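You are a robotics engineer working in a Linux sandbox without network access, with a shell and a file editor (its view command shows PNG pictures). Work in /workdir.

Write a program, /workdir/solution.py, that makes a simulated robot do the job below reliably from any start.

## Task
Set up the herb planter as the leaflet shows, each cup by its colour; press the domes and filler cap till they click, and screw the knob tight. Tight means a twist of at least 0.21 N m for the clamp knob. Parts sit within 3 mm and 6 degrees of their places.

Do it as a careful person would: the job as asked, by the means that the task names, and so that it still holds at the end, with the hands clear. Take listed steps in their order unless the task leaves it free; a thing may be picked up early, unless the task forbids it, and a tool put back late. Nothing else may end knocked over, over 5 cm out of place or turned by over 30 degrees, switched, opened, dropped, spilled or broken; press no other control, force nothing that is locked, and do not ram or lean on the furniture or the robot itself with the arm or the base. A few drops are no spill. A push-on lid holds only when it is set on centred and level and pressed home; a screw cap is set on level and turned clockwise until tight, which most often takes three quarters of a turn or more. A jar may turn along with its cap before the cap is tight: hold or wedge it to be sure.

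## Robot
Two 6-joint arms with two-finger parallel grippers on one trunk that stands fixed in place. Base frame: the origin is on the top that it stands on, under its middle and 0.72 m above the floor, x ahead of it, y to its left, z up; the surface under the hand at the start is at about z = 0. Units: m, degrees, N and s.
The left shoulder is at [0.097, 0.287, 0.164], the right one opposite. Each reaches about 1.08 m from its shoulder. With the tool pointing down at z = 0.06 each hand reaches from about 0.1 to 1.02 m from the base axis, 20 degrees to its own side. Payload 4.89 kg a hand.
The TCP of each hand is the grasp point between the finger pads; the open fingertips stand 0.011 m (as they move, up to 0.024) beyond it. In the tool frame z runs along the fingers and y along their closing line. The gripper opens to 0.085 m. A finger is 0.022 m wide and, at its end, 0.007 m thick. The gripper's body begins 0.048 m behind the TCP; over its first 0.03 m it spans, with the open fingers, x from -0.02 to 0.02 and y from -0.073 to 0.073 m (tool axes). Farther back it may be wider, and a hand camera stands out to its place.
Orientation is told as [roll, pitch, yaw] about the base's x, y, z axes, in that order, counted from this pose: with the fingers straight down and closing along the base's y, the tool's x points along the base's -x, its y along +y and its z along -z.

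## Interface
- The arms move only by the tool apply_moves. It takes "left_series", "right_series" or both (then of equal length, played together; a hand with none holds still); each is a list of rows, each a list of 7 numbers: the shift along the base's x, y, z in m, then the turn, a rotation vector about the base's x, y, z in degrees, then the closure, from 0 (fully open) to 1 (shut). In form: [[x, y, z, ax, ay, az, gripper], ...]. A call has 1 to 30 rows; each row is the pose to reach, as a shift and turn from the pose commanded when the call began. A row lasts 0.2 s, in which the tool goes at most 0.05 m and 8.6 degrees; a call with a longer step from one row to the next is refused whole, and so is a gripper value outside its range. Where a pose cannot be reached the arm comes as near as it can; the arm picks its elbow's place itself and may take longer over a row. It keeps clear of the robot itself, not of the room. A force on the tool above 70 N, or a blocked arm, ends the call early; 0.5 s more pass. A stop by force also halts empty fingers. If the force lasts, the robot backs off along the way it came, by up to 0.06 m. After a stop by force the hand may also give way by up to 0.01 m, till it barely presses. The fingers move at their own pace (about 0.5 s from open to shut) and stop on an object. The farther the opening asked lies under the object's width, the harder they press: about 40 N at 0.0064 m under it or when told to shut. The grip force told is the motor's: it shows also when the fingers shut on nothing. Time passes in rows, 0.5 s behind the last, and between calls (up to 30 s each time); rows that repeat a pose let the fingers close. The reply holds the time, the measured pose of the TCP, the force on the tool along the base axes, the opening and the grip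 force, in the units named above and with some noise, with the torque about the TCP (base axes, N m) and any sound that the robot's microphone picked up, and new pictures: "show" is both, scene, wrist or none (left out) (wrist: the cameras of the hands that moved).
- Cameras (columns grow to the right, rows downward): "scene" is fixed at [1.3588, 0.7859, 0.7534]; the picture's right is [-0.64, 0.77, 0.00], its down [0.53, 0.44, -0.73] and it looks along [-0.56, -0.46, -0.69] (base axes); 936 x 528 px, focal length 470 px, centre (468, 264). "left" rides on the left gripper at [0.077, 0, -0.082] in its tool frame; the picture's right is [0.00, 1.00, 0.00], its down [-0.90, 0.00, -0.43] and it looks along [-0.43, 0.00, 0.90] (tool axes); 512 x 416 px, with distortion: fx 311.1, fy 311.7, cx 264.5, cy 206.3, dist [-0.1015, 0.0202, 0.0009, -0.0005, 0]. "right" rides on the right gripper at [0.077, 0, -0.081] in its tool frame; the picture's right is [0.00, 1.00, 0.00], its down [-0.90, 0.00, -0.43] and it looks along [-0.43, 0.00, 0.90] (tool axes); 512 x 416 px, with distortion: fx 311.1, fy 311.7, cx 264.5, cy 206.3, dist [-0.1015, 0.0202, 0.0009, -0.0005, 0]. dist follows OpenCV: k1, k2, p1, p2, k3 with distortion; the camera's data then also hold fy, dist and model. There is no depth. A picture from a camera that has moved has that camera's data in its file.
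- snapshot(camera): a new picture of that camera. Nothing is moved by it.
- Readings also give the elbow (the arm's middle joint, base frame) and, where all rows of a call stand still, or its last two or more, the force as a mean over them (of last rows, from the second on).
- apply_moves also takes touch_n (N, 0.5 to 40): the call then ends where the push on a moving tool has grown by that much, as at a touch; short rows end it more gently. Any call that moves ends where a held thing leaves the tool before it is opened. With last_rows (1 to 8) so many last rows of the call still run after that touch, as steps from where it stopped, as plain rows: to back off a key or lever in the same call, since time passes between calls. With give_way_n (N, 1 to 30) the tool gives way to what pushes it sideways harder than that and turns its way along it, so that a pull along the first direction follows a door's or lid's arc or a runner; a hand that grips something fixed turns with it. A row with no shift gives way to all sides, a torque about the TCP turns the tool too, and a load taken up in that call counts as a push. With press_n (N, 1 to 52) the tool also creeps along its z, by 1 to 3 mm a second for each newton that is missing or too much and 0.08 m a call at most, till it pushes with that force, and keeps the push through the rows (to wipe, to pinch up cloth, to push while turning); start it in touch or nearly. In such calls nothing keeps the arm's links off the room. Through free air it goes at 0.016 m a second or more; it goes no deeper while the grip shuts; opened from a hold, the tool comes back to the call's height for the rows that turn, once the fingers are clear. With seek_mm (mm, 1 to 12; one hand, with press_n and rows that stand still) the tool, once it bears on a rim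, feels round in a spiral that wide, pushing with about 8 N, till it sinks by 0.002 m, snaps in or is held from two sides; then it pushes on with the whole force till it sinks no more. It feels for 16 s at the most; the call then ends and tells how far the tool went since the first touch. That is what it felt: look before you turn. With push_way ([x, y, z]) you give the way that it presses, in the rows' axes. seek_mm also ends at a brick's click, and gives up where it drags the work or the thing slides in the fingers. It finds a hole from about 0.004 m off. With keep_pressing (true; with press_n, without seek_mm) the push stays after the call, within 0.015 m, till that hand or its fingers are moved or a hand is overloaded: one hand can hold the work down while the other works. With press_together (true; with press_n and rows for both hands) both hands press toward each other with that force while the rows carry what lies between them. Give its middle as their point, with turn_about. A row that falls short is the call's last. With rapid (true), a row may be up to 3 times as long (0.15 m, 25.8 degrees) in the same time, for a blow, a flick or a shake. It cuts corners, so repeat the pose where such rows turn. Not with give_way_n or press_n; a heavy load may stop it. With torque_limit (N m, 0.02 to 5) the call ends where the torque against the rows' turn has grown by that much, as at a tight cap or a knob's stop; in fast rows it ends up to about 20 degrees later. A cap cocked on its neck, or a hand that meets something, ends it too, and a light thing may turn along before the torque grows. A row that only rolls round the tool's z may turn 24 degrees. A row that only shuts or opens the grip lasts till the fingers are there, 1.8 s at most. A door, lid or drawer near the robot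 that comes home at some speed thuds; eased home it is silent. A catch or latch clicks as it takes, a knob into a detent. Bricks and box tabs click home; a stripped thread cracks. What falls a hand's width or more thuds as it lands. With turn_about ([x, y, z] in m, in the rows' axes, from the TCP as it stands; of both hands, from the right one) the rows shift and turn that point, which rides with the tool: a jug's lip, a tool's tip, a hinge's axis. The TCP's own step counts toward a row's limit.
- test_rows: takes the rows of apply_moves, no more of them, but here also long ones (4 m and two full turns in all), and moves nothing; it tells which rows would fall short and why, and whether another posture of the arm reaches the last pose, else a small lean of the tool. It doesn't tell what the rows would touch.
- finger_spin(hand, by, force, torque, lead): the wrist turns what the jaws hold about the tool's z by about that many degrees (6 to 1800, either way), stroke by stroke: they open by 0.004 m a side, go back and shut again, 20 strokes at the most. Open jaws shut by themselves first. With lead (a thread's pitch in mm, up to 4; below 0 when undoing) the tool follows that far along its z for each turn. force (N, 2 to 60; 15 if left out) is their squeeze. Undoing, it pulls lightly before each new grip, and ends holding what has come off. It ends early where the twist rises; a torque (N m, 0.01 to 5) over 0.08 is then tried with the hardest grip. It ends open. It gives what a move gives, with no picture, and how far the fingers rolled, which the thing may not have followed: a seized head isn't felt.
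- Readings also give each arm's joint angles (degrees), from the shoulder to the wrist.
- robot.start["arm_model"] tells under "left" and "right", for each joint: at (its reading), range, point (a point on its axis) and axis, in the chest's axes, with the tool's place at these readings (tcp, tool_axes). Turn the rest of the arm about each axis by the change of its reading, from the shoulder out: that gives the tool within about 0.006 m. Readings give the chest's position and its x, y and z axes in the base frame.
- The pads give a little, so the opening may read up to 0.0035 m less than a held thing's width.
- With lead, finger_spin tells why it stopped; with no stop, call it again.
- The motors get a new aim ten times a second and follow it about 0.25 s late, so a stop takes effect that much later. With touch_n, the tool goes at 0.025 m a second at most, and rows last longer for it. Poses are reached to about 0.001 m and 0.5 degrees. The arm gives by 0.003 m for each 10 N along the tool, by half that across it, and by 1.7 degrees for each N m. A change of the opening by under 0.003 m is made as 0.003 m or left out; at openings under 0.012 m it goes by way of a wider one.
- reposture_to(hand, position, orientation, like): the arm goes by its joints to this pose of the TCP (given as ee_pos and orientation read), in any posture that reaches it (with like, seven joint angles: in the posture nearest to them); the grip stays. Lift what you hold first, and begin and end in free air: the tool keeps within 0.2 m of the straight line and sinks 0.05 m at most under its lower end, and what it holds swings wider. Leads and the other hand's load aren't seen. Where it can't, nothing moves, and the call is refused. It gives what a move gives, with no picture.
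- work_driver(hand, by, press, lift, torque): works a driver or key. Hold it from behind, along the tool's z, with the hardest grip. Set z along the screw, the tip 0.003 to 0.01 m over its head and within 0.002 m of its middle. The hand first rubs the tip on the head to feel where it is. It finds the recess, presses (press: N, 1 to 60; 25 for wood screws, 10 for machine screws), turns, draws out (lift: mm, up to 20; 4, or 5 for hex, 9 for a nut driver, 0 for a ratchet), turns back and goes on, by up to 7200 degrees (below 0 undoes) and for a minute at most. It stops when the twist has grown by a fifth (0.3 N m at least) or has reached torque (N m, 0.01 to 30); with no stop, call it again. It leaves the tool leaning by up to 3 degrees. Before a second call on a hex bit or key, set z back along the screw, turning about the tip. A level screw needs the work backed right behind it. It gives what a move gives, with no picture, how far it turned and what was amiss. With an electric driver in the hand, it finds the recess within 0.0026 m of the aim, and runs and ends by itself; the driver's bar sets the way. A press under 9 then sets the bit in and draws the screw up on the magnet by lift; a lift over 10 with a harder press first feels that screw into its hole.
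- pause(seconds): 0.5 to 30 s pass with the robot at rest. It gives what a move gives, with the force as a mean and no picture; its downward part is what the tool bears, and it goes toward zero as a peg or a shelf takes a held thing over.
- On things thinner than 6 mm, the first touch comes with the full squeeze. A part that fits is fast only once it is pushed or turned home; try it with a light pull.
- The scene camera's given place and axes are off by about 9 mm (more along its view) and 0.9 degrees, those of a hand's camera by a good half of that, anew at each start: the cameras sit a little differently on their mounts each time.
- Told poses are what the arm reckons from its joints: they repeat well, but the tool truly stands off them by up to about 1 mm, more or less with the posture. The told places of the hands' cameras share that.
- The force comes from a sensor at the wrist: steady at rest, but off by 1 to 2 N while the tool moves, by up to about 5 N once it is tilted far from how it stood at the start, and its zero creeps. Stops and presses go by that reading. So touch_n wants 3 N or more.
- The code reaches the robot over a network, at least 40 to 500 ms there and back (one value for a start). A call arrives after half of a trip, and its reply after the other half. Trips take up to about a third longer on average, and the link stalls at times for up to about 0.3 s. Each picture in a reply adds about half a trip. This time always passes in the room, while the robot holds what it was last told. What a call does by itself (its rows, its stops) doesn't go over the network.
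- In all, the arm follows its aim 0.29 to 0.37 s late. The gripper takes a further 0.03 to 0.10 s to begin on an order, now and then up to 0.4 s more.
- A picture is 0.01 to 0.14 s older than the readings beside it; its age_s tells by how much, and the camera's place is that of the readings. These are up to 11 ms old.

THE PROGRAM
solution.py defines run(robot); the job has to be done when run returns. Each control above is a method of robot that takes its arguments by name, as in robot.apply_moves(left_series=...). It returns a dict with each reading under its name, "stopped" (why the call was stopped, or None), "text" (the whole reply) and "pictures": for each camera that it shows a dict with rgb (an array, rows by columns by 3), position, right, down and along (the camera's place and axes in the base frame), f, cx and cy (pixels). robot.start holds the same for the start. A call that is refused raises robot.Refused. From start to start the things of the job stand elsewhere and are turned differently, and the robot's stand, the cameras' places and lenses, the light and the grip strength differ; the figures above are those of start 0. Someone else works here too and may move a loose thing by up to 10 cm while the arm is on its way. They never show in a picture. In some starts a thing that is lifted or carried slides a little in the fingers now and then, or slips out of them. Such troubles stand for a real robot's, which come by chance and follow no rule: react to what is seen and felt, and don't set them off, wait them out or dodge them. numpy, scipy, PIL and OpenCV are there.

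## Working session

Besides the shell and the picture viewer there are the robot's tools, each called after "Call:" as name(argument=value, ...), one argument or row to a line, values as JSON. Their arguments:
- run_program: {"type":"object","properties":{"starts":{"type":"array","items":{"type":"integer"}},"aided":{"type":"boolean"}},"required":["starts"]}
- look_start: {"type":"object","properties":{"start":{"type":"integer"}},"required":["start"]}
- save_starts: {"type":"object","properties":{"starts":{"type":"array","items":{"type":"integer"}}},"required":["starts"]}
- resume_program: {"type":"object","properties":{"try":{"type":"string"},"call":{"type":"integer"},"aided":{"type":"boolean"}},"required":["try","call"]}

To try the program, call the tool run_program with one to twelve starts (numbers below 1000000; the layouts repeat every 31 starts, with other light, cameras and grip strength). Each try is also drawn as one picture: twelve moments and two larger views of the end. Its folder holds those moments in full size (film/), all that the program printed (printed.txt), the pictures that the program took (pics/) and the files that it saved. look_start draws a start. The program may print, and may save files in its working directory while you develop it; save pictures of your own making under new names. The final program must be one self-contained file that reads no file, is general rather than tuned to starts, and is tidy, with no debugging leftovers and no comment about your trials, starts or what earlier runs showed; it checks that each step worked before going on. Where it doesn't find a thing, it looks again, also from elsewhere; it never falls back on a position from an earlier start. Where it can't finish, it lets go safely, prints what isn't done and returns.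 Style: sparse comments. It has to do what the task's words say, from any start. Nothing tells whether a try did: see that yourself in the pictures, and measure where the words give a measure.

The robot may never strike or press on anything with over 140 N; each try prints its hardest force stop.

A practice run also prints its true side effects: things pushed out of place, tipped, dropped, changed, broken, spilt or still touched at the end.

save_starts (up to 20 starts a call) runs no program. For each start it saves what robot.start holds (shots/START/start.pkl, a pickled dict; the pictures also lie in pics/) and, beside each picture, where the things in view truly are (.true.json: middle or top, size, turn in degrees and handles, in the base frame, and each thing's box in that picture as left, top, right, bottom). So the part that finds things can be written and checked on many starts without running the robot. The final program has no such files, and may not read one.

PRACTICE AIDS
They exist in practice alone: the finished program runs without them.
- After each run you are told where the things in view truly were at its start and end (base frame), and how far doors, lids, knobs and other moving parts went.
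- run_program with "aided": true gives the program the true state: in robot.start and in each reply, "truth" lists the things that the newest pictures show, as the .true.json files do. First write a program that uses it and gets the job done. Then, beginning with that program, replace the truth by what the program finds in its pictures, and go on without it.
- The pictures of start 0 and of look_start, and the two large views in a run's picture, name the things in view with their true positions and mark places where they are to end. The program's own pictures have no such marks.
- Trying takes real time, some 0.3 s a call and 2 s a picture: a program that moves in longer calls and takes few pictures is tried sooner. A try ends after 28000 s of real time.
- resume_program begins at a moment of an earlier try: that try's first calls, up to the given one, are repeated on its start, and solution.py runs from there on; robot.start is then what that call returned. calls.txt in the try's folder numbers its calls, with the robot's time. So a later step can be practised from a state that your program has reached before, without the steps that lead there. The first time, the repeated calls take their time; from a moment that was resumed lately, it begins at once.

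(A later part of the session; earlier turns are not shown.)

```bash
cd /workdir; ls; wc -l src/*.py
```

```text
005_start26_cal.npy
ba.py
base.py
build.sh
dev.py
dims1.py
dims2.py
exp1.py
exp2.py
expbase.py
mont.py
mot.py
mounts.pkl
pics
runs
shots
solution.py
src
start0
sv.py
t1.py
t2.py
tfind.py
v
  175 src/a_geo.py
  116 src/b_shape.py
   67 src/c_parts.py
   83 src/d_fit.py
  166 src/e_arm.py
   42 src/f_see.py
  193 src/g_find.py
  842 total
```

```bash
cd /workdir; cat src/a_geo.py src/b_shape.py
```

```text
"""Assembles the herb planter: pump, deck, cups, pellets, domes, stick, cap, post, lamp, knob."""
import cv2
import numpy as np
from scipy import ndimage
from scipy.spatial.transform import Rotation

MM = 0.001
X, Y, Z = np.eye(3)
DOWN = np.diag([-1.0, 1.0, -1.0])

# Hue and its half-width, then the ranges of saturation and log brightness, all relative to the table's grey.
TINTS = {"blue": (-133, 20, 0.14, 9, -9, 9), "purple": (-80, 28, 0.11, 9, -9, 9), "yellow": (47, 16, 0.28, 9, -9, 9),
         "orange": (16, 10, 0.32, 9, -9, 9), "red": (0, 8, 0.2, 9, -1.3, 9), "teal": (180, 22, 0.1, 9, -9, 9),
         "lime": (120, 22, 0.17, 9, -1.1, 9), "green": (115, 36, 0.05, 0.21, -9, 9),
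         "brown": (19, 10, 0.11, 0.33, -9, -0.25), "wood": (33, 13, 0.11, 0.28, -0.8, 9)}


# ---------------------------------------------------------------- geometry

def unit(v):
    v = np.asarray(v, float)
    return v / (np.linalg.norm(v) + 1e-12)


def turn(vector):
    return Rotation.from_rotvec(vector, degrees=True).as_matrix()


def turn_of(matrix):
    return Rotation.from_matrix(matrix).as_rotvec(degrees=True)


def about_z(degrees):
    return turn([0, 0, degrees])


def angle_between(a, b):
    return np.degrees(np.arccos(np.clip(unit(a) @ unit(b), -1, 1)))


def align(a, b):
    """The shortest rotation that takes direction a to b."""
    axis = np.cross(a, b)
    if np.linalg.norm(axis) < 1e-9:
        axis = np.cross(a, [0.36, 0.48, 0.8])
    return turn(unit(axis) * angle_between(a, b))


def heading(v):
    return np.degrees(np.arctan2(v[1], v[0]))


def wrap(degrees, period=360):
    return (degrees + period / 2) % period - period / 2


def spread(a, b):
    return np.linalg.norm((np.asarray(a) - b)[..., :2], axis=-1)


class Pose:
    def __init__(self, p=(0, 0, 0), R=np.eye(3)):
        self.p, self.R = np.array(p, float), np.array(R, float)

    def __matmul__(self, other):
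        return Pose(self.R @ other.p + self.p, self.R @ other.R)

    def __call__(self, points):
        return np.asarray(points, float) @ self.R.T + self.p

    def local(self, points):
        return (np.asarray(points, float) - self.p) @ self.R

    def shifted(self, d):
        return Pose(self.p + d, self.R)

    def nudged(self, step):
        return self @ Pose(step[:3], Rotation.from_rotvec(step[3:]).as_matrix())

    def toward(self, other, t):
        return Pose(self.p + t * (other.p - self.p), turn(t * turn_of(other.R @ self.R.T)) @ self.R)

    @property
    def inv(self):
        return Pose(-self.R.T @ self.p, self.R.T)

    @property
    def axis(self):
        return self.R[:, 2]

    @property
    def yaw(self):
        return heading(self.R[:, 0])

    @property
    def tilt(self):
        return angle_between(self.axis, Z)


class View:
    """A picture with its camera; `mount` corrects the camera's told pose, `grey` is the table's colour."""

    def __init__(self, picture, mount=None, grey=None):
        u, _, vt = np.linalg.svd(np.array([picture["right"], picture["down"], picture["along"]], float).T)
        self.told = Pose(picture["position"], u @ vt)
        self.pose, self.grey, self.tints = self.told @ (mount or Pose()), grey, {}
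        self.focal = np.array([picture["f"], picture.get("fy", picture["f"])], float)
        self.centre = np.array([picture["cx"], picture["cy"]], float)
        self.dist = np.array(picture.get("dist", np.zeros(5)), float)
        self.rgb = np.ascontiguousarray(np.asarray(picture["rgb"], np.uint8)[..., :3])
        self.smooth = cv2.GaussianBlur(self.rgb.astype(np.float32), (0, 0), 0.6)
        self.clear = np.pad(np.ones(np.array(self.rgb.shape[:2]) - 4, np.uint8), 2)

    def cover(self, mask, margin):
        self.clear[cv2.dilate(mask.astype(np.uint8), np.ones((2 * margin + 1,) * 2)) > 0] = 0

    def tint(self, name):
        """How well each pixel has the named colour, from 0 to 255."""
        if not self.tints:
            self.tints = tints(self.smooth, self.grey)
        return self.tints[name]

    def shows(self, points):
        return (sample(self.clear, self.project(points)) > 0) & (self.pose.local(points)[..., 2] > 0.03)

    def pixels(self, local):
        depth = np.maximum(local[..., 2], 1e-3)
        x, y = local[..., 0] / depth, local[..., 1] / depth
        k1, k2, p1, p2, k3 = self.dist
        r = np.minimum(x * x + y * y, 3.0)
        gain = 1 + r * (k1 + r * (k2 + r * k3))
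        uv = np.stack([x * gain + 2 * p1 * x * y + p2 * (r + 2 * x * x),
                       y * gain + p1 * (r + 2 * y * y) + 2 * p2 * x * y], -1)
        return np.clip(uv * self.focal + self.centre, -3000, 3000)

    def project(self, points):
        return self.pixels(self.pose.local(points))

    def rays(self, uv):
        uv = np.asarray(uv, float)
        matrix = np.diag([*self.focal, 1.0])
        matrix[:2, 2] = self.centre
        flat = cv2.undistortPointsIter(uv.reshape(-1, 1, 2), matrix, self.dist, None, None, (3, 20, 1e-7))
        flat = flat.reshape(-1, 2)
        return (np.c_[flat, np.ones(len(flat))] @ self.pose.R.T).reshape(uv.shape[:-1] + (3,))


def sample(image, uv):
    flat = np.asarray(uv, np.float32).reshape(-1, 2)
    n = len(flat)
    grid = np.zeros((n // 1024 + 1, 1024, 2), np.float32)
    grid.reshape(-1, 2)[:n] = flat
    out = cv2.remap(image, grid, None, cv2.INTER_LINEAR, borderValue=0)
    return out.reshape((-1,) + image.shape[2:])[:n].reshape(np.shape(uv)[:-1] + image.shape[2:])


def band(values, low, high, soft):
    return np.clip(np.minimum(values - low, high - values) / soft + 0.5, 0, 1)


def tints(rgb, grey):
    r, g, b = np.moveaxis((rgb + 4) / np.float32(grey), -1, 0)
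    total = r + g + b
    x, y = (r - (g + b) / 2) / total, 0.866 * (g - b) / total
    hue, strength, light = np.degrees(np.arctan2(y, x)), np.hypot(x, y), np.log(total / 3)
    maps = {name: band(np.abs(wrap(hue - middle)), -99, half, 0.6 * half) * band(strength, low, high, 0.3 * low + 0.02)
            * band(light, dim, bright, 0.25) for name, (middle, half, low, high, dim, bright) in TINTS.items()}
    maps["table"] = band(strength, -1, 0.035, 0.02) * band(light, -0.55, 0.35, 0.2)
    maps["black"] = band(strength, -1, 0.12, 0.05) * band(light, -9, -0.5, 0.3)
    maps["white"] = band(strength, -1, 0.09, 0.04) * band(light, 0.3, 9, 0.2)
    maps["metal"] = band(strength, -1, 0.14, 0.05) * band(x, 0.02, 1, 0.02) * band(light, -0.3, 9, 0.3)
    maps["glass"] = band(strength, -1, 0.09, 0.04) * band(y, -0.03, 0.032, 0.015) * np.maximum(
        band(x - 0.03 * light, -1, -0.02, 0.02) * band(light, -0.15, 9, 0.2), 0.8 * band(light, 0.25, 9, 0.25))
    maps["brown"] *= band(light + 0.07 * (hue - 21), -9, -0.3, 0.3)
    return {name: np.uint8(255 * m) for name, m in maps.items()}


# ---------------------------------------------------------------- shapes (mm)

def rectangle(x0, x1, y0, y1, z):
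    return np.array([[x0, y0, z], [x1, y0, z], [x1, y1, z], [x0, y1, z]], float) * MM


def circle(radius, z, x=0.0, y=0.0, n=36):
    a = np.arange(n) * 2 * np.pi / n
    return np.c_[x + radius * np.cos(a), y + radius * np.sin(a), np.full(n, z)] * MM


def box(x0, x1, y0, y1, z0, z1):
    return [rectangle(x0, x1, y0, y1, z0), rectangle(x0, x1, y0, y1, z1)]


def rounded(x0, x1, y0, y1, z0, z1, r):
    rings = []
    for z, out in ((z0, 0.02), (z0 + 0.3 * r, 0.7), (z0 + r, 1), (z1 - r, 1), (z1 - 0.3 * r, 0.7), (z1, 0.02)):
        a = np.radians(np.add.outer([180, 270, 0, 90], [0, 45, 90]).ravel())
        centres = np.repeat(rectangle(x0 + r, x1 - r, y0 + r, y1 - r, z), 3, 0)
        rings.append(centres + np.c_[np.cos(a), np.sin(a), 0 * a] * r * out * MM)
    return rings


def square(half, z0, z1, x=0.0, y=0.0):
    return box(x - half, x + half, y - half, y + half, z0, z1)


def lathe(*profile, x=0.0, y=0.0):
    return [circle(radius, z, x, y) for radius, z in profile]


class Shape:
    """Convex solids, each a stack of rings, plus outlines drawn on upward faces."""

    def __init__(self, solids, marks=(), step=3.0, mouth=None):
        self.solids, self.mouth, self.planes, edges = solids, mouth, [], []
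        for rings in solids:
            walls = []
            for low, high in zip(rings, rings[1:]):
                n = np.cross(np.roll(low, -1, 0) - low, high - low)
                walls.append(n / np.linalg.norm(n, axis=1, keepdims=True))
                edges += zip(low, high, walls[-1], np.roll(walls[-1], 1, 0))
            faces = [np.tile(-Z, (len(rings[0]), 1))] + walls + [np.tile(Z, (len(rings[0]), 1))]
            for ring, below, above in zip(rings, faces, faces[1:]):
                edges += zip(ring, np.roll(ring, -1, 0), below, above)
            normals = np.vstack(walls + [-Z, Z])
            self.planes.append((normals, (np.vstack(rings) @ normals.T).max(0)))
        solid_edges = len(edges)
        for ring in marks:
            edges += [(a, b, Z, Z) for a, b in zip(ring, np.roll(ring, -1, 0))]
        start, end, first, second = map(np.array, zip(*edges))
        counts = self.counts(np.linalg.norm(end - start, axis=1) / (step * MM))
        owner = np.repeat(np.arange(len(edges)), counts)
        along = np.concatenate([(np.arange(c) + 0.5) / c for c in counts])
        self.tangents = (end - start)[owner]
        self.points = start[owner] + self.tangents * along[:, None]
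        self.tangents /= np.linalg.norm(self.tangents, axis=1, keepdims=True)
        self.first, self.second = first[owner], second[owner]
        self.sharp = (np.sum(self.first * self.second, 1) < 0.5) | (owner >= solid_edges)
        self.outward = (self.first + self.second)[owner < solid_edges]
        self.outward /= np.linalg.norm(self.outward, axis=1, keepdims=True)
        self.corners = np.vstack([np.vstack(rings) for rings in solids])
        self.middle = (self.corners.min(0) + self.corners.max(0)) / 2
        self.size = np.ptp(self.corners, axis=0).max()
        self.radius = np.linalg.norm(self.corners - self.middle, axis=1).max()

    @staticmethod
    def counts(lengths):
        return np.maximum(1, np.round(lengths)).astype(int)

    def distance(self, points):
        """How far points lie outside the solids (a lower bound; negative inside)."""
        return np.min([(points @ normals.T - offsets).max(-1) for normals, offsets in self.planes], 0)

    def probes(self, depth, count=110):
        """Points a little inside and a little outside the edges."""
        edge = self.points[:len(self.outward)]
        inside, outside = edge - depth * self.outward, edge + 1.6 * depth * self.outward
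        outside = outside[self.distance(outside) > 0.5 * depth]
        return [p[np.random.default_rng(0).permutation(len(p))[:count]] for p in (inside, outside)]

    def crossings(self, points, eye):
        """Whether the line of sight meets the shape before, and behind, each point."""
        d = eye - points
        d /= np.linalg.norm(d, axis=1, keepdims=True)
        before, behind = np.zeros((2, len(points)), bool)
        for normals, offsets in self.planes:
            rate = d @ normals.T
            rate[np.abs(rate) < 1e-9] = 1e-9
            t = (offsets - 0.25 * MM - points @ normals.T) / rate
            enter, leave = np.where(rate < 0, t, -9).max(1), np.where(rate > 0, t, 9).min(1)
            before |= leave > np.maximum(enter, 0)
            behind |= leave > enter
        return before, behind

    def visible(self, eye):
        """Indices of the edge points seen from eye, and which of them lie on the outline."""
        d = eye - self.points
        a, b = np.sum(d * self.first, 1) > 0, np.sum(d * self.second, 1) > 0
        index = np.flatnonzero((a ^ b) | (a & b & self.sharp))
        hidden, backed = self.crossings(self.points[index], eye)
        if self.mouth is not None:
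            limit, points = np.array(self.mouth) * MM, self.points[index]
            through = points + d[index] * ((limit[2] - points[:, 2]) / d[index, 2])[:, None]
            hidden &= ~((np.abs(points) < limit).all(1) & (np.abs(through) < limit)[:, :2].all(1))
        return index[~hidden], ((a ^ b)[index] & ~backed)[~hidden]

    def silhouette(self, view, pose, scale=1.0, origin=(0, 0), size=None):
        mask = np.zeros(size or view.clear.shape, np.uint8)
        for rings in self.solids:
            uv = (view.project(pose(np.vstack(rings))) - origin) * scale
            cv2.fillConvexPoly(mask, cv2.convexHull(np.round(uv * 16).astype(np.int32)), 1, shift=4)
        return mask > 0
```

```bash
cd /workdir; cat src/c_parts.py src/d_fit.py
```

```text
# ---------------------------------------------------------------- the kit (mm; origin under each part)

PUMP_SEAT = (-28, 18, 4)
SOCKET = (0, 87, 4)
DECK_SEAT, DECK_THICK = 74, 4
STICK_HOLE, FILLER_HOLE = (-34, -44), (34, -38)
CUP_HOLES = {"blue": (-88, 32), "orange": (88, 32), "yellow": (88, -32), "purple": (-88, -32)}


def bracket(side):
    outline = [(11.7, 20.1), (26.1, 20.1), (26.1, -20.1), (11.7, -20.1),
               (11.7, -16.4), (22.4, -16.4), (22.4, 16.4), (11.7, 16.4)]
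    return np.array([[PUMP_SEAT[0] + side * x, PUMP_SEAT[1] + y, 14.5] for x, y in outline]) * MM


TANK = Shape([rounded(-130, 130, -70, 70, 0.3, 82, 4.4), box(-17, 17, 69, 104, 0, 60)],
             [rectangle(-10, 10, 77, 97, 60), bracket(-1), bracket(1)], mouth=(120, 60, 78))
DECK = Shape([box(-125.4, 125.4, -65.6, 65.6, 1.5, 4), box(-6, 6, -25, 25, 4, 29.5)],
             [circle(16.2, 4, *at) for at in CUP_HOLES.values()]
             + [circle(3.6, 4, *STICK_HOLE, n=12), circle(9.7, 4, *FILLER_HOLE, n=24)])
LAMP = Shape([box(-99, 99, -109.5, -63, 0.6, 18), box(-12, 12, -63, -17, 0.6, 17.6), square(17, 0.6, 17.6)],
             [rectangle(-7, 7, -7, 7, 17.6)])
POST = Shape([square(10, 0, 170), square(7, 170, 185), lathe((3.4, 185), (3.4, 200))])
PUMP = Shape([rounded(-22, 22, -16, 16, 0, 34, 3.2), lathe((5.7, 34), (5.7, 58))], [circle(3.8, 58, n=12)], 2)
CUP = Shape([lathe((13, 0), (16.5, 40.3)), lathe((22, 40.3), (22, 49.5)), lathe((17.8, 49.5), (17.8, 56.4))],
            [circle(14.1, 56.4)])
PELLET = Shape([lathe((10.2, 0), (12.8, 61.8))], [circle(3.5, 61.8, n=12)], 2)
DOME = Shape([lathe((21.4, 0), (21.4, 24.5), (20, 29.9), (16, 33.8), (10.6, 35.3))])
STICK = Shape([lathe((2.6, 0), (4, 4), (4, 49.7)), lathe((8.7, 49.7), (8.7, 65.7), (7.7, 66.7))], step=2)
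CAP = Shape([lathe((7.9, 0), (9.6, 9.6)), lathe((13.8, 9.6), (13.8, 23), (12.5, 24.2))], step=2)
KNOB = Shape([lathe((14.4, 0), (14.4, 17.7), (12.1, 20))], step=2)
TRAY = Shape([box(-135, 135, -150, 150, 0, 8), box(-125, 125, -58, -18, 8, 24), square(15, 8, 38, 33, 112)],
             [circle(11.4, 24, x, -38, n=16) for x in (-99, -33, 33, 99)], step=5)
STAND = Shape([box(-135, 135, -150, 150, 0, 8), square(20, 8, 38, 88, -26.5)], step=5)
LEAFLET = Shape([[rectangle(-211, 211, 0, 3, 0), rectangle(-211, 211, 140, 143, 267.5)], box(-211, 211, 3, 190, 0, 3)],
                step=7)


def at(x, y, z):
    return Pose(np.array([x, y, z]) * MM)


class Kind:
    """A sort of thing: `rests` are the tilts it can lie in, `period` its symmetry in degrees (0: round)."""

    def __init__(self, name, shape, tint, rests=(0,), period=0, count=1):
        self.name, self.shape, self.tint, self.period, self.count = name, shape, tint, period, count
        self.rests = [turn(rest if np.ndim(rest) else [0, rest, 0]) for rest in rests]
        self.level = name in ("tank", "tray", "stand", "leaflet")

    def lying(self, R, x, y, ground):
        """The pose in which the thing, turned by R, rests with its middle over x, y."""
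        middle = R @ self.shape.middle
        return Pose([x - middle[0], y - middle[1], ground - (self.shape.corners @ R[2]).min()], R)


KINDS = {kind.name: kind for kind in [
    Kind("leaflet", LEAFLET, "white", period=360), Kind("tank", TANK, "green", period=360),
    Kind("tray", TRAY, "wood", period=360), Kind("stand", STAND, "wood", period=360),
    Kind("deck", DECK, "white", period=360), Kind("lamp", LAMP, "black", period=360),
    Kind("post", POST, "metal", (0, 90), 90),
    *[Kind(colour, CUP, colour, (0, 77.5, 180)) for colour in CUP_HOLES],
    Kind("stick", STICK, "red", (84, 0, 180)), Kind("cap", CAP, "teal", (0, 90, 180)),
    Kind("knob", KNOB, "lime", (0, 90, 180)), Kind("pump", PUMP, "black", (0, 90, (90, 0, 0)), 180),
    Kind("pellet", PELLET, "brown", (0, 87.6, 180), count=4), Kind("dome", DOME, "glass", (0, 90, 180), count=4)]}


# ---------------------------------------------------------------- fitting shapes to pictures

def match_edges(view, shape, pose, reach, tint=None, blockers=()):
    """Looks across each seen edge of the shape for the picture's edge, up to `reach` pixels off."""
    eye = view.pose.p
    index, outline = shape.visible(pose.local(eye))
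    points = pose(shape.points[index])
    uv = view.project(points)
    keep = view.shows(points)
    for other, place in blockers:
        keep &= ~other.crossings(place.local(points), place.local(eye))[0]
    index, outline, points, uv = index[keep], outline[keep], points[keep], uv[keep]
    if not len(index):
        return None
    along = view.project(points + shape.tangents[index] @ pose.R.T * MM) - uv
    normal = along[:, ::-1] * [1, -1] / (np.linalg.norm(along, axis=1, keepdims=True) + 1e-9)
    outward = view.project(points + (shape.first + shape.second)[index] @ pose.R.T * MM) - uv
    normal *= np.where(np.sum(normal * outward, 1) < 0, -1, 1)[:, None]
    steps = np.arange(-reach - 2.5, reach + 2.6, 0.5)
    line = uv[:, None] + steps[None, :, None] * normal[:, None]
    side = normal[:, None, ::-1] * [0.8, -0.8]
    colour = sum(sample(view.smooth, line + k * side) for k in (-1, 0, 1)) / 3
    level = ndimage.uniform_filter1d(colour.mean(2), 15, axis=1)[:, 4:-4]
    strength = np.linalg.norm(colour[:, 6:-2] - colour[:, 2:-6], axis=2) / (level + 40)
    left, mid, right = strength[:, :-2], strength[:, 1:-1], strength[:, 2:]
    worth = mid / (mid + 0.25) * ((mid >= left) & (mid > right) & (mid > 0.05))
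    worth *= sample(view.clear, line[:, 5:-5])
    if tint is not None:
        inside = sample(view.tint(tint), line) / 255
        drop = np.clip(inside[:, :-10] - inside[:, 10:], 0, 1)
        worth *= np.where(outline[:, None], 0.3 + 1.2 * drop, 0.7)
    offsets = steps[5:-5]
    best = np.argmax(worth * np.exp(-(offsets / reach) ** 2), 1)
    pick = np.arange(len(best)), best
    fine = 0.25 * (left - right)[pick] / np.minimum((left - 2 * mid + right)[pick], -1e-6)
    target = uv + normal * (offsets[best] + np.clip(fine, -0.25, 0.25))[:, None]
    return index, target, normal, worth[pick]


def edge_misses(view, shape, pose, match):
    index, target, normal, _ = match
    return np.sum((view.project(pose(shape.points[index])) - target) * normal, 1)


def solve(misses, weights, slack, pull, scale):
    """Robust Gauss-Newton step; `slack` is each unknown's prior spread about `pull`."""
    base = misses(np.zeros(len(slack)))
    jacobian = np.stack([(misses(d) - base) / 1e-5 for d in np.eye(len(slack)) * 1e-5], 1)
    prior, x = np.diag(1 / slack ** 2), np.zeros(len(slack))
    for _ in range(5):
        w = weights / (1 + ((base + jacobian @ x) / scale) ** 2) ** 2 / scale ** 2 * 0.1
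        x = np.linalg.solve(jacobian.T @ (jacobian * w[:, None]) + prior, prior @ pull - jacobian.T @ (w * base))
    return x


def fit(views, shape, start, slack, reaches=(9, 6, 4, 3, 2, 2), tint=None, blockers=(), axes=np.eye(3), pivot=None):
    """Refines a pose; slack gives the play in mm and degrees along and about `axes`.

    Returns the pose and the share of the shape's edges that the pictures confirm."""
    pivot = start(shape.middle) if pivot is None else pivot
    frame = Pose(pivot, axes)
    slack = np.r_[np.array(slack[:3]) * MM, np.radians(slack[3:])] + 1e-7
    inner, x, matches = frame.inv @ start, np.zeros(6), []

    def placed(step):
        return frame.nudged(step) @ inner

    for reach in reaches:
        matches = [(v, match_edges(v, shape, placed(x), reach, tint, blockers)) for v in views]
        matches = [(v, m) for v, m in matches if m]
        if not matches:
            return start, 0.0

        def misses(d):
            pose = placed(x + d)
            return np.concatenate([edge_misses(v, shape, pose, m) for v, m in matches])

        x = x + solve(misses, np.concatenate([m[3] for _, m in matches]), slack, -x, 0.45 * reach)
    found = np.concatenate([m[3] for _, m in matches])
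    good = np.exp(-misses(np.zeros(6)) ** 2 / 1.5) * np.minimum(1, found / 0.2)
    return placed(x), good.sum() / (len(good) + 10)
```

```bash
cd /workdir; cat src/e_arm.py src/f_see.py src/g_find.py
```

```text
# ---------------------------------------------------------------- arm and gripper

FULL_OPENING = 0.0853
CAMERA = Pose([0.0772, -0.0008, -0.0818], np.array([[0, 1, 0], [-0.9027, 0, -0.4302], [-0.4302, 0, 0.9027]]).T)


def fingertip(width):
    """How far the fingertips stand beyond the TCP."""
    return np.interp(width, [0.02, 0.034, 0.047, 0.06, 0.072, 0.085], [21.5, 20.6, 19, 16.5, 13.3, 8.7]) * MM


def fingers(width):
    """What the hand's own camera sees of the gripper."""
    half, tip, solids = width / 2 / MM, fingertip(width) / MM, [box(-16, 16, -38, 38, -70, -52)]
    for x, inner, outer, back, front in ((11, 0, 7, 38, 0), (9, 0, 13, 45, 8), (14, 0, 22, 50, 33),
                                         (16, 0, 32, 75, 46)):
        for low, high in ((half + inner, half + outer), (-half - outer, -half - inner)):
            solids.append(box(-x, x, low, high, tip - back, tip - front))
    return Shape(solids, step=100)


def beads(a, b, radius, count):
    return [(*p, radius) for p in np.linspace(a, b, count)]


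def gripper_balls(width):
    half, tip, balls = width / 2 / MM, fingertip(width) / MM, []
    for s in (-1, 1):
        for x in (-7.5, 0, 7.5):
            balls += beads((x, s * (half + 3.5), tip - 3.5), (x, s * (half + 3.5), tip - 31), 3.8, 5)
        balls += beads((0, s * (half + 5), tip - 15), (0, s * (half + 5), tip - 35), 7.5, 3)
        for x in (-9, 9):
            balls += beads((x, s * (half + 8), tip - 46), (x, s * (half + 23), tip - 50), 11, 2)
            balls += beads((x, s * (half / 2 + 38), tip - 70), (x, s * 45, -88), 14, 2)
    balls += beads((0, 0, -86), (0, 0, -150), 39, 3) + [(77, 0, -93, 30), (50, 0, -108, 24)]
    return np.array(balls) * MM


class Kinematics:
    """Closed-form model of one arm; the right arm is the left one mirrored."""

    def __init__(self, start, side):
        model = start["arm_model"][side]
        points = np.array(model["point"] + [model["tcp"]])[[0, 1, 3, 4, 5, 6, 7]]
        self.sign = 1 if side == "left" else -1
        self.base = points[0] + start["chest position"] if "chest position" in start else points[0] + 0.164 * Z
        self.limits = np.array(model["range"])[[0, 1, 3, 4, 5, 6]] + [[2, -2]]
        self.shoulder, self.upper, self.fore, self.wrist, self.side, self.palm = 0.138, 0.425, 0.392, 0.1, 0.134, 0.242

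    def plane(self, swing):
        zero = np.zeros_like(swing)
        return (np.stack([np.cos(swing), np.sin(swing), zero], -1),
                np.stack([-np.sin(swing), np.cos(swing), zero], -1) * self.sign)

    def forward(self, joints):
        """Tool places and axes, and balls that cover the links, for rows of joint angles."""
        q = np.radians(np.atleast_2d(joints))
        ahead, left = self.plane(-self.sign * q[:, 0])

        def leaning(angle):
            return np.sin(angle)[:, None] * ahead + np.cos(angle)[:, None] * Z

        pitch = q[:, 1] + q[:, 2] - q[:, 3] + np.pi / 2
        elbow = self.base + self.upper * leaning(q[:, 1])
        wrist = elbow + self.fore * leaning(q[:, 1] + q[:, 2])
        link, second = leaning(pitch), wrist - self.side * left
        z = np.sin(q[:, 4:5]) * leaning(pitch + np.pi / 2) - np.cos(q[:, 4:5]) * left
        spin = self.sign * q[:, 5:6]
        x = -np.cos(spin) * link + np.sin(spin) * np.cross(z, link)
        third = second + self.wrist * link
        parts = [(self.base - self.shoulder * left, elbow - self.shoulder * left, 0.055, 11),
                 (elbow - 0.15 * left, elbow - 0.02 * left, 0.062, 4), (elbow, wrist, 0.045, 11),
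                 (wrist + 0.015 * left, second, 0.044, 4), (second - 0.015 * link, third, 0.044, 3),
                 (third - 0.02 * z, third + 0.08 * z, 0.044, 3)]
        centres = np.concatenate([np.linspace(a, b, n, axis=1) for a, b, _, n in parts], 1)
        radii = np.concatenate([np.full(n, r) for _, _, r, n in parts])
        return third + self.palm * z, np.stack([x, np.cross(z, x), z], -1), centres, radii

    def inverse(self, p, R):
        """Joint angles for rows of tool places and axes; NaN where they are out of reach."""
        p, R = np.reshape(p, (-1, 3)), np.reshape(R, (-1, 3, 3))
        z = R[:, :, 2]
        third = p - self.palm * z - self.base
        with np.errstate(invalid="ignore"):
            swing = np.arctan2(third[:, 1], third[:, 0]) + self.sign * np.arcsin(self.side / spread(third, 0))
            ahead, left = self.plane(swing)
            link = np.cross(z, left) * self.sign
            link /= np.linalg.norm(link, axis=1, keepdims=True)
            wrist = third - self.wrist * link
            out, up = np.sum(wrist * ahead, 1), wrist[:, 2]
            bend = np.arccos((out ** 2 + up ** 2 - self.upper ** 2 - self.fore ** 2) / (2 * self.upper * self.fore))
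            lift = np.arctan2(out, up) - np.arctan2(self.fore * np.sin(bend), self.upper + self.fore * np.cos(bend))
            pitch = np.arctan2(np.sum(link * ahead, 1), link[:, 2])
            spin = np.arctan2(np.sum(R[:, :, 0] * np.cross(z, link), 1), -np.sum(R[:, :, 0] * link, 1))
            q = np.degrees(np.stack([-self.sign * swing, lift, bend, lift + bend - pitch + np.pi / 2,
                                     np.arccos(-np.sum(z * left, 1)), self.sign * spin], 1))
        q[:, 3] = (q[:, 3] + 76) % 360 - 76
        good = ((q >= self.limits[:, 0]) & (q <= self.limits[:, 1])).all(1) & (np.abs(q[:, 4] - 90) < 70)
        q[~good] = np.nan
        return q


class Hand:
    def __init__(self, robot, side):
        self.robot, self.side, self.reading, self.closure = robot, side, robot.start, 0.0
        self.arm = Kinematics(robot.start, side)

    def read(self, name):
        return np.array(self.reading[f"{self.side}_{name}"], float)

    @property
    def pose(self):
        return Pose(self.read("ee_pos"),
                    Rotation.from_euler("xyz", self.read("orientation"), degrees=True).as_matrix() @ DOWN)

    @property
    def joints(self):
        return self.read("joint angles")[[0, 1, 3, 4, 5, 6]]

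    @property
    def width(self):
        return float(self.read("gripper_width"))

    def call(self, control, **options):
        self.reading = getattr(self.robot, control)(**options)
        return self.reading

    def follow(self, poses, **options):
        """Plays a list of closely spaced poses; returns why it was stopped, if it was."""
        origin, poses = self.pose, list(poses)
        while poses:
            rows = []
            while poses and len(rows) < 30:
                last = poses.pop(0)
                rows.append([*map(float, last.p - origin.p), *map(float, turn_of(last.R @ origin.R.T)), self.closure])
                if np.linalg.norm(rows[-1][3:6]) > 165:
                    break
            if self.call("apply_moves", **{f"{self.side}_series": rows}, show="none", **options)["stopped"]:
                return self.reading["stopped"]
            origin = last
        return None

    def line(self, goal, step=0.04, rest=0, **options):
        return self.follow(between(self.pose, goal, step) + [goal] * rest, **options)

    def shift(self, d, step=0.02, **options):
        return self.line(self.pose.shifted(d), step, **options)

    def settle(self, goal, point=(0, 0, 0), within=0.45 * MM, tries=4):
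        """Corrects the pose till a point that rides with the tool is where it should be."""
        for _ in range(tries):
            here = self.pose
            if spread(here(point), goal(point)) < within and np.linalg.norm(turn_of(here.R @ goal.R.T)) < 0.6:
                break
            self.line(goal, rest=1)

    def open_to(self, width):
        self.closure = float(np.clip(1 - width / FULL_OPENING, 0, 1))
        self.follow([self.pose])


def between(a, b, step=0.04):
    count = max(np.linalg.norm(b.p - a.p) / step, np.linalg.norm(turn_of(b.R @ a.R.T)) / 8, 1)
    return [a.toward(b, t) for t in np.linspace(0, 1, int(np.ceil(count)) + 1)[1:]]


# ---------------------------------------------------------------- camera calibration

def landmarks(view, sift):
    grey = cv2.cvtColor(view.rgb.astype(np.uint8), cv2.COLOR_RGB2GRAY)
    keys, codes = sift.detectAndCompute(grey, cv2.erode((view.clear * 255).astype(np.uint8), np.ones((13, 13))))
    if len(keys) < 2:
        return None
    return view.rays([k.pt for k in keys]) @ view.pose.R, codes


def calibrate(views):
    """The camera's true seat on the hand: the one under which rays to the same landmark meet."""
    sift = cv2.SIFT_create(700, 3, 0.012, 10, 1.6, True)
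    seen = [(v.told, *m) for v in views for m in [landmarks(v, sift)] if m]
    pairs = [(i, j, seen[i][1][m.queryIdx], seen[j][1][m.trainIdx])
             for i in range(len(seen)) for j in range(i) if 0.03 < spread(seen[i][0].p, seen[j][0].p) < 0.5
             for m, n in cv2.BFMatcher().knnMatch(seen[i][2], seen[j][2], k=2) if m.distance < 0.72 * n.distance]
    first, second, ray_a, ray_b = map(np.array, zip(*pairs))

    def misses(x):
        cameras = [told.nudged(x) for told, _, _ in seen]
        p, R = np.array([c.p for c in cameras]), np.array([c.R for c in cameras])
        a, b = np.einsum("nij,nj->ni", R[first], ray_a), np.einsum("nij,nj->ni", R[second], ray_b)
        across_a, across_b = np.cross(p[first] - p[second], a), np.cross(p[first] - p[second], b)
        return views[0].focal[0] * np.sum(across_a * b, 1) / np.sqrt(np.sum(across_a ** 2 + across_b ** 2, 1))

    x, slack = np.zeros(6), np.r_[[6 * MM] * 3, np.radians([0.7] * 3)]
    for scale in (6, 4, 2.5, 1.5, 1, 0.7, 0.5):
        x = x + solve(lambda d: misses(x + d), np.ones(len(first)), slack, -x, scale)
    return Pose().nudged(x), int(np.sum(np.abs(misses(x)) < 0.7))


def table_grey(views):
    pixels = np.vstack([v.smooth[v.clear > 0][::23] for v in views]) + 4
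    features = np.c_[np.log(pixels[:, [0, 2]] / pixels[:, 1:2]), np.log(pixels[:, 1])]
    mode = np.array([-0.04, -0.03, 4.7])
    for width in (0.15, 0.1, 0.07, 0.05, 0.04, 0.04):
        weights = np.exp(-0.5 * np.sum(((features - mode) / [width, width, 6 * width]) ** 2, 1))
        mode = weights @ features / weights.sum()
    return np.exp([mode[0], 0, mode[1]] + mode[2])


# ---------------------------------------------------------------- finding things

class Thing:
    def __init__(self, kind, pose, score=0.0):
        self.kind, self.shape, self.name, self.pose, self.score = kind, kind.shape, kind.name, pose, score

    @property
    def middle(self):
        return self.pose(self.shape.middle)


def evidence(views, tint, points):
    """The mean, over the pictures that show them, of a colour at these points."""
    total, count = np.zeros((2,) + points.shape[:-1])
    for view in views:
        uv = view.project(points)
        seen = sample(view.clear, uv)
        total += sample(view.tint(tint), uv) * seen
        count += seen
    return total / 255 / (count + 0.3)


def grid(centre, half, cell):
    steps = np.arange(-round(half / cell), round(half / cell) + 1) * cell
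    return np.stack(np.meshgrid(centre[0] + steps, centre[1] + steps, indexing="ij"), -1)


def with_height(xy, z):
    return np.concatenate([xy, np.broadcast_to(z, xy.shape[:-1])[..., None]], -1)


def contrast(views, kind, pose, blockers):
    """How much more of its colour lies just inside a thing's outline than outside; and the share in view."""
    gains, shares = [], [0.0]
    for view in views:
        eye, shape = view.pose.p, kind.shape
        index, outline = shape.visible(pose.local(eye))
        index = index[outline]
        points = pose(shape.points[index])
        uv = view.project(points)
        along = view.project(points + shape.tangents[index] @ pose.R.T * MM) - uv
        out = along[:, ::-1] * [1, -1] / (np.linalg.norm(along, axis=1, keepdims=True) + 1e-9)
        bulge = view.project(points + (shape.first + shape.second)[index] @ pose.R.T * MM) - uv
        out *= np.where(np.sum(out * bulge, 1) < 0, -2.5, 2.5)[:, None]
        keep = view.shows(points) & (sample(view.clear, uv + out) > 0)
        for other, place in blockers:
            keep &= ~other.crossings(place.local(points), place.local(eye))[0]
        tint = view.tint(kind.tint)
        gains += list((sample(tint, uv - out) / 255 - sample(tint, uv + out) / 255)[keep])
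        shares.append(keep.sum() / (len(keep) + 1e-9))
    return np.sum(gains) / (len(gains) + 5), max(shares)


class World:
    """What is known of the things on the table."""

    def __init__(self):
        self.things = []

    def all(self, name):
        return [thing for thing in self.things if thing.name == name]

    def one(self, name):
        return next(iter(self.all(name)), None)

    def ground(self, xy):
        """The height of the surface that a loose thing would lie on."""
        z = np.zeros(np.shape(xy)[:-1])
        for thing in self.things:
            if thing.name in ("tray", "stand", "deck", "tank"):
                top = thing.pose.p[2] + (0.008 if thing.name in ("tray", "stand") else 0.004)
                low, high = np.vstack(thing.shape.solids[0]).min(0), np.vstack(thing.shape.solids[0]).max(0)
                local = thing.pose.local(with_height(np.asarray(xy), top))
                z = np.where(((local > low) & (local < high))[..., :2].all(-1), np.maximum(z, top), z)
        return z

    def blockers(self, point, radius, views, skip=()):
        """Things that may hide some of a ball from these pictures."""
        found = []
        for thing in self.things:
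            if thing in skip or thing.name in ("stand", "tank") and thing.shape.distance(thing.pose.local(point)) < 0:
                continue
            lines = np.vstack([np.linspace(point, view.pose.p, 40) for view in views])
            if thing.shape.distance(thing.pose.local(lines)).min() < radius:
                found.append((thing.shape, thing.pose))
        return found

    def best_views(self, views, kind, pose, skip=(), most=5):
        """The nearest pictures that show a thing well."""
        points = pose(kind.shape.probes(2 * MM, 30)[0])
        ranked = []
        for view in views:
            seen = view.shows(points)
            if seen.mean() > 0.25:
                for shape, place in self.blockers(pose(kind.shape.middle), kind.shape.radius, [view], skip):
                    seen &= ~shape.crossings(place.local(points), place.local(view.pose.p))[0]
                if seen.mean() > 0.25:
                    ranked.append((seen.mean() / np.linalg.norm(view.pose.p - points.mean(0)), len(ranked), view))
        return [view for *_, view in sorted(ranked, reverse=True)[:most]]

    def refine(self, kind, pose, views, skip=(), play=5.0, reaches=(6, 4, 3, 2, 2), settled=True):
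        """Fits a thing as it rests flat and, if that explains the pictures clearly worse, leaning on something."""
        views = self.best_views(views, kind, pose, skip)
        if not views:
            return Thing(kind, pose)
        blockers = self.blockers(pose(kind.shape.middle), kind.shape.radius, views, skip)
        spin = 0 if kind.period == 0 and abs(pose.axis[2]) > 0.99 else play
        options = []
        for slack, handicap in [([play, play, 0.4, 0, 0, spin], 0), ([play, play, play, 9, 9, spin], 0.05)]:
            if handicap and kind.level:
                break
            pose, edges = fit(views, kind.shape, pose, slack, reaches, kind.tint, blockers)
            colour, _ = contrast(views, kind, pose, blockers)
            options.append(Thing(kind, pose, np.sqrt(edges * max(colour, 0.02)) - handicap * settled))
        return max(options, key=lambda thing: thing.score)

    def spots(self, kind, views, centre, reach, most):
        """Places where the pictures agree on a patch of the thing's colour and size."""
        shape = kind.shape
        cell = np.clip(shape.size / 16, 4 * MM, 16 * MM)
        xy = grid(centre, reach, cell)
        low = kind.lying(kind.rests[0], 0, 0, 0)(shape.middle)[2]
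        points = with_height(xy, (0 if kind.level else self.ground(xy)) + (low if kind.level else min(low, 0.02)))
        patch = evidence(views, kind.tint, points)
        blur = max(np.ptp(shape.corners, axis=0)[:2].min() / 4 / cell, 0.8)
        patch = ndimage.gaussian_filter(patch, blur) - 0.8 * ndimage.gaussian_filter(patch, 3 * blur)
        peaks = (patch == ndimage.maximum_filter(patch, int(2.5 * blur) * 2 + 1)) & (patch > 0.03)
        return points[peaks][np.argsort(-patch[peaks])][:most]

    def guesses(self, kind, views, spot):
        """The resting poses near a spot that best match where the pictures show the thing's colour."""
        shape = kind.shape
        cell = np.clip(shape.size / 22, 2.5 * MM, 12 * MM)
        half = 8 * cell + shape.radius + 3 * cell
        ground = 0.0 if kind.level else float(self.ground(spot[:2]))
        levels = ground + np.arange(0, np.ptp(shape.corners[:, 2]) + (0 if kind.level else 0.03), cell) + cell / 2
        xy = grid(spot, half, cell)
        near = [v for v in views if v.shows(spot + shape.corners[::7] - shape.middle).any()]
        volume = evidence(near, kind.tint, np.stack([with_height(xy, z) for z in levels], 2))
        corner = np.r_[xy[0, 0], levels[0]]
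        shifts = with_height(grid((0, 0), 8, 1), 0).reshape(-1, 3).astype(int)
        found = []
        for rest in kind.rests:
            period = kind.period if abs(rest[2, 2]) > 0.99 else 360
            for yaw in np.arange(0, max(period, 1), 7.5 if shape.size > 0.1 else 15):
                pose = kind.lying(about_z(yaw) @ rest, *spot[:2], ground)
                means = []
                for probes in shape.probes(cell):
                    index = np.round((pose(probes) - corner) / cell).astype(int)
                    index[:, 2] = np.clip(index[:, 2], 0, len(levels) - 1)
                    means.append(volume[tuple(np.moveaxis(index + shifts[:, None], -1, 0))].mean(1))
                score = means[0] - 0.8 * means[1]
                found.append((score.max(), pose.shifted(shifts[score.argmax()] * cell)))
        distinct = []
        for score, pose in sorted(found, key=lambda f: -f[0]):
            if all(apart(kind, pose, other)[1] > 50 for _, other in distinct):
                distinct.append((score, pose))
        return distinct[:4]

    def taken(self, kind, pose, skip=()):
        """Whether a known thing already fills this place."""
        points = pose(kind.shape.probes(3 * MM, 40)[0])
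        return any(np.mean(thing.shape.distance(thing.pose.local(points)) < 0.001) > 0.45 for thing in self.things
                   if thing not in skip and not (thing.name == "tank" and spread(thing.pose.p, points.mean(0)) < 0.1))

    def search(self, kind, views, centre, reach, count=1, skip=()):
        """The best matches for a kind of thing among those not yet known."""
        options = [self.guesses(kind, views, spot) for spot in self.spots(kind, views, centre, reach, count + 6)]
        options = [[g for g in option if not self.taken(kind, g[1], skip)] for option in options]
        options = sorted([o for o in options if o], key=lambda o: -o[0][0])
        found = []
        for option in options:
            sure = sorted(thing.score for thing in found)[::-1][count - 1:count]
            if option[0][0] < 0.08 or sure and sure[0] > 0.55 and option[0][0] < 0.7 * options[count - 1][0][0]:
                break
            wide = (14, 9, 6, 4, 3, 2) if kind.shape.size > 0.1 else (6, 4, 3, 2)
            thing = max((self.refine(kind, pose, views, skip, 10 if kind.shape.size > 0.1 else 5, wide)
                         for score, pose in option if score > 0.7 * option[0][0]), key=lambda t: t.score)
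            twins = [t for t in found if spread(t.middle, thing.middle) < 0.015 + kind.shape.size / 10]
            if not self.taken(kind, thing.pose, skip) and all(t.score < thing.score for t in twins):
                found = [t for t in found if t not in twins] + [thing]
        return sorted(found, key=lambda thing: -thing.score)


def apart(kind, a, b):
    """Distance and angle between two poses of a thing, as far as its symmetry lets one tell."""
    middle = kind.shape.middle
    if kind.period == 0:
        return np.linalg.norm(a(middle) - b(middle)), angle_between(a.axis, b.axis)
    angles = [np.linalg.norm(turn_of(a.R.T @ b.R @ about_z(spin))) for spin in range(0, 360, kind.period)]
    return np.linalg.norm(a(middle) - b(middle)), min(angles)
```

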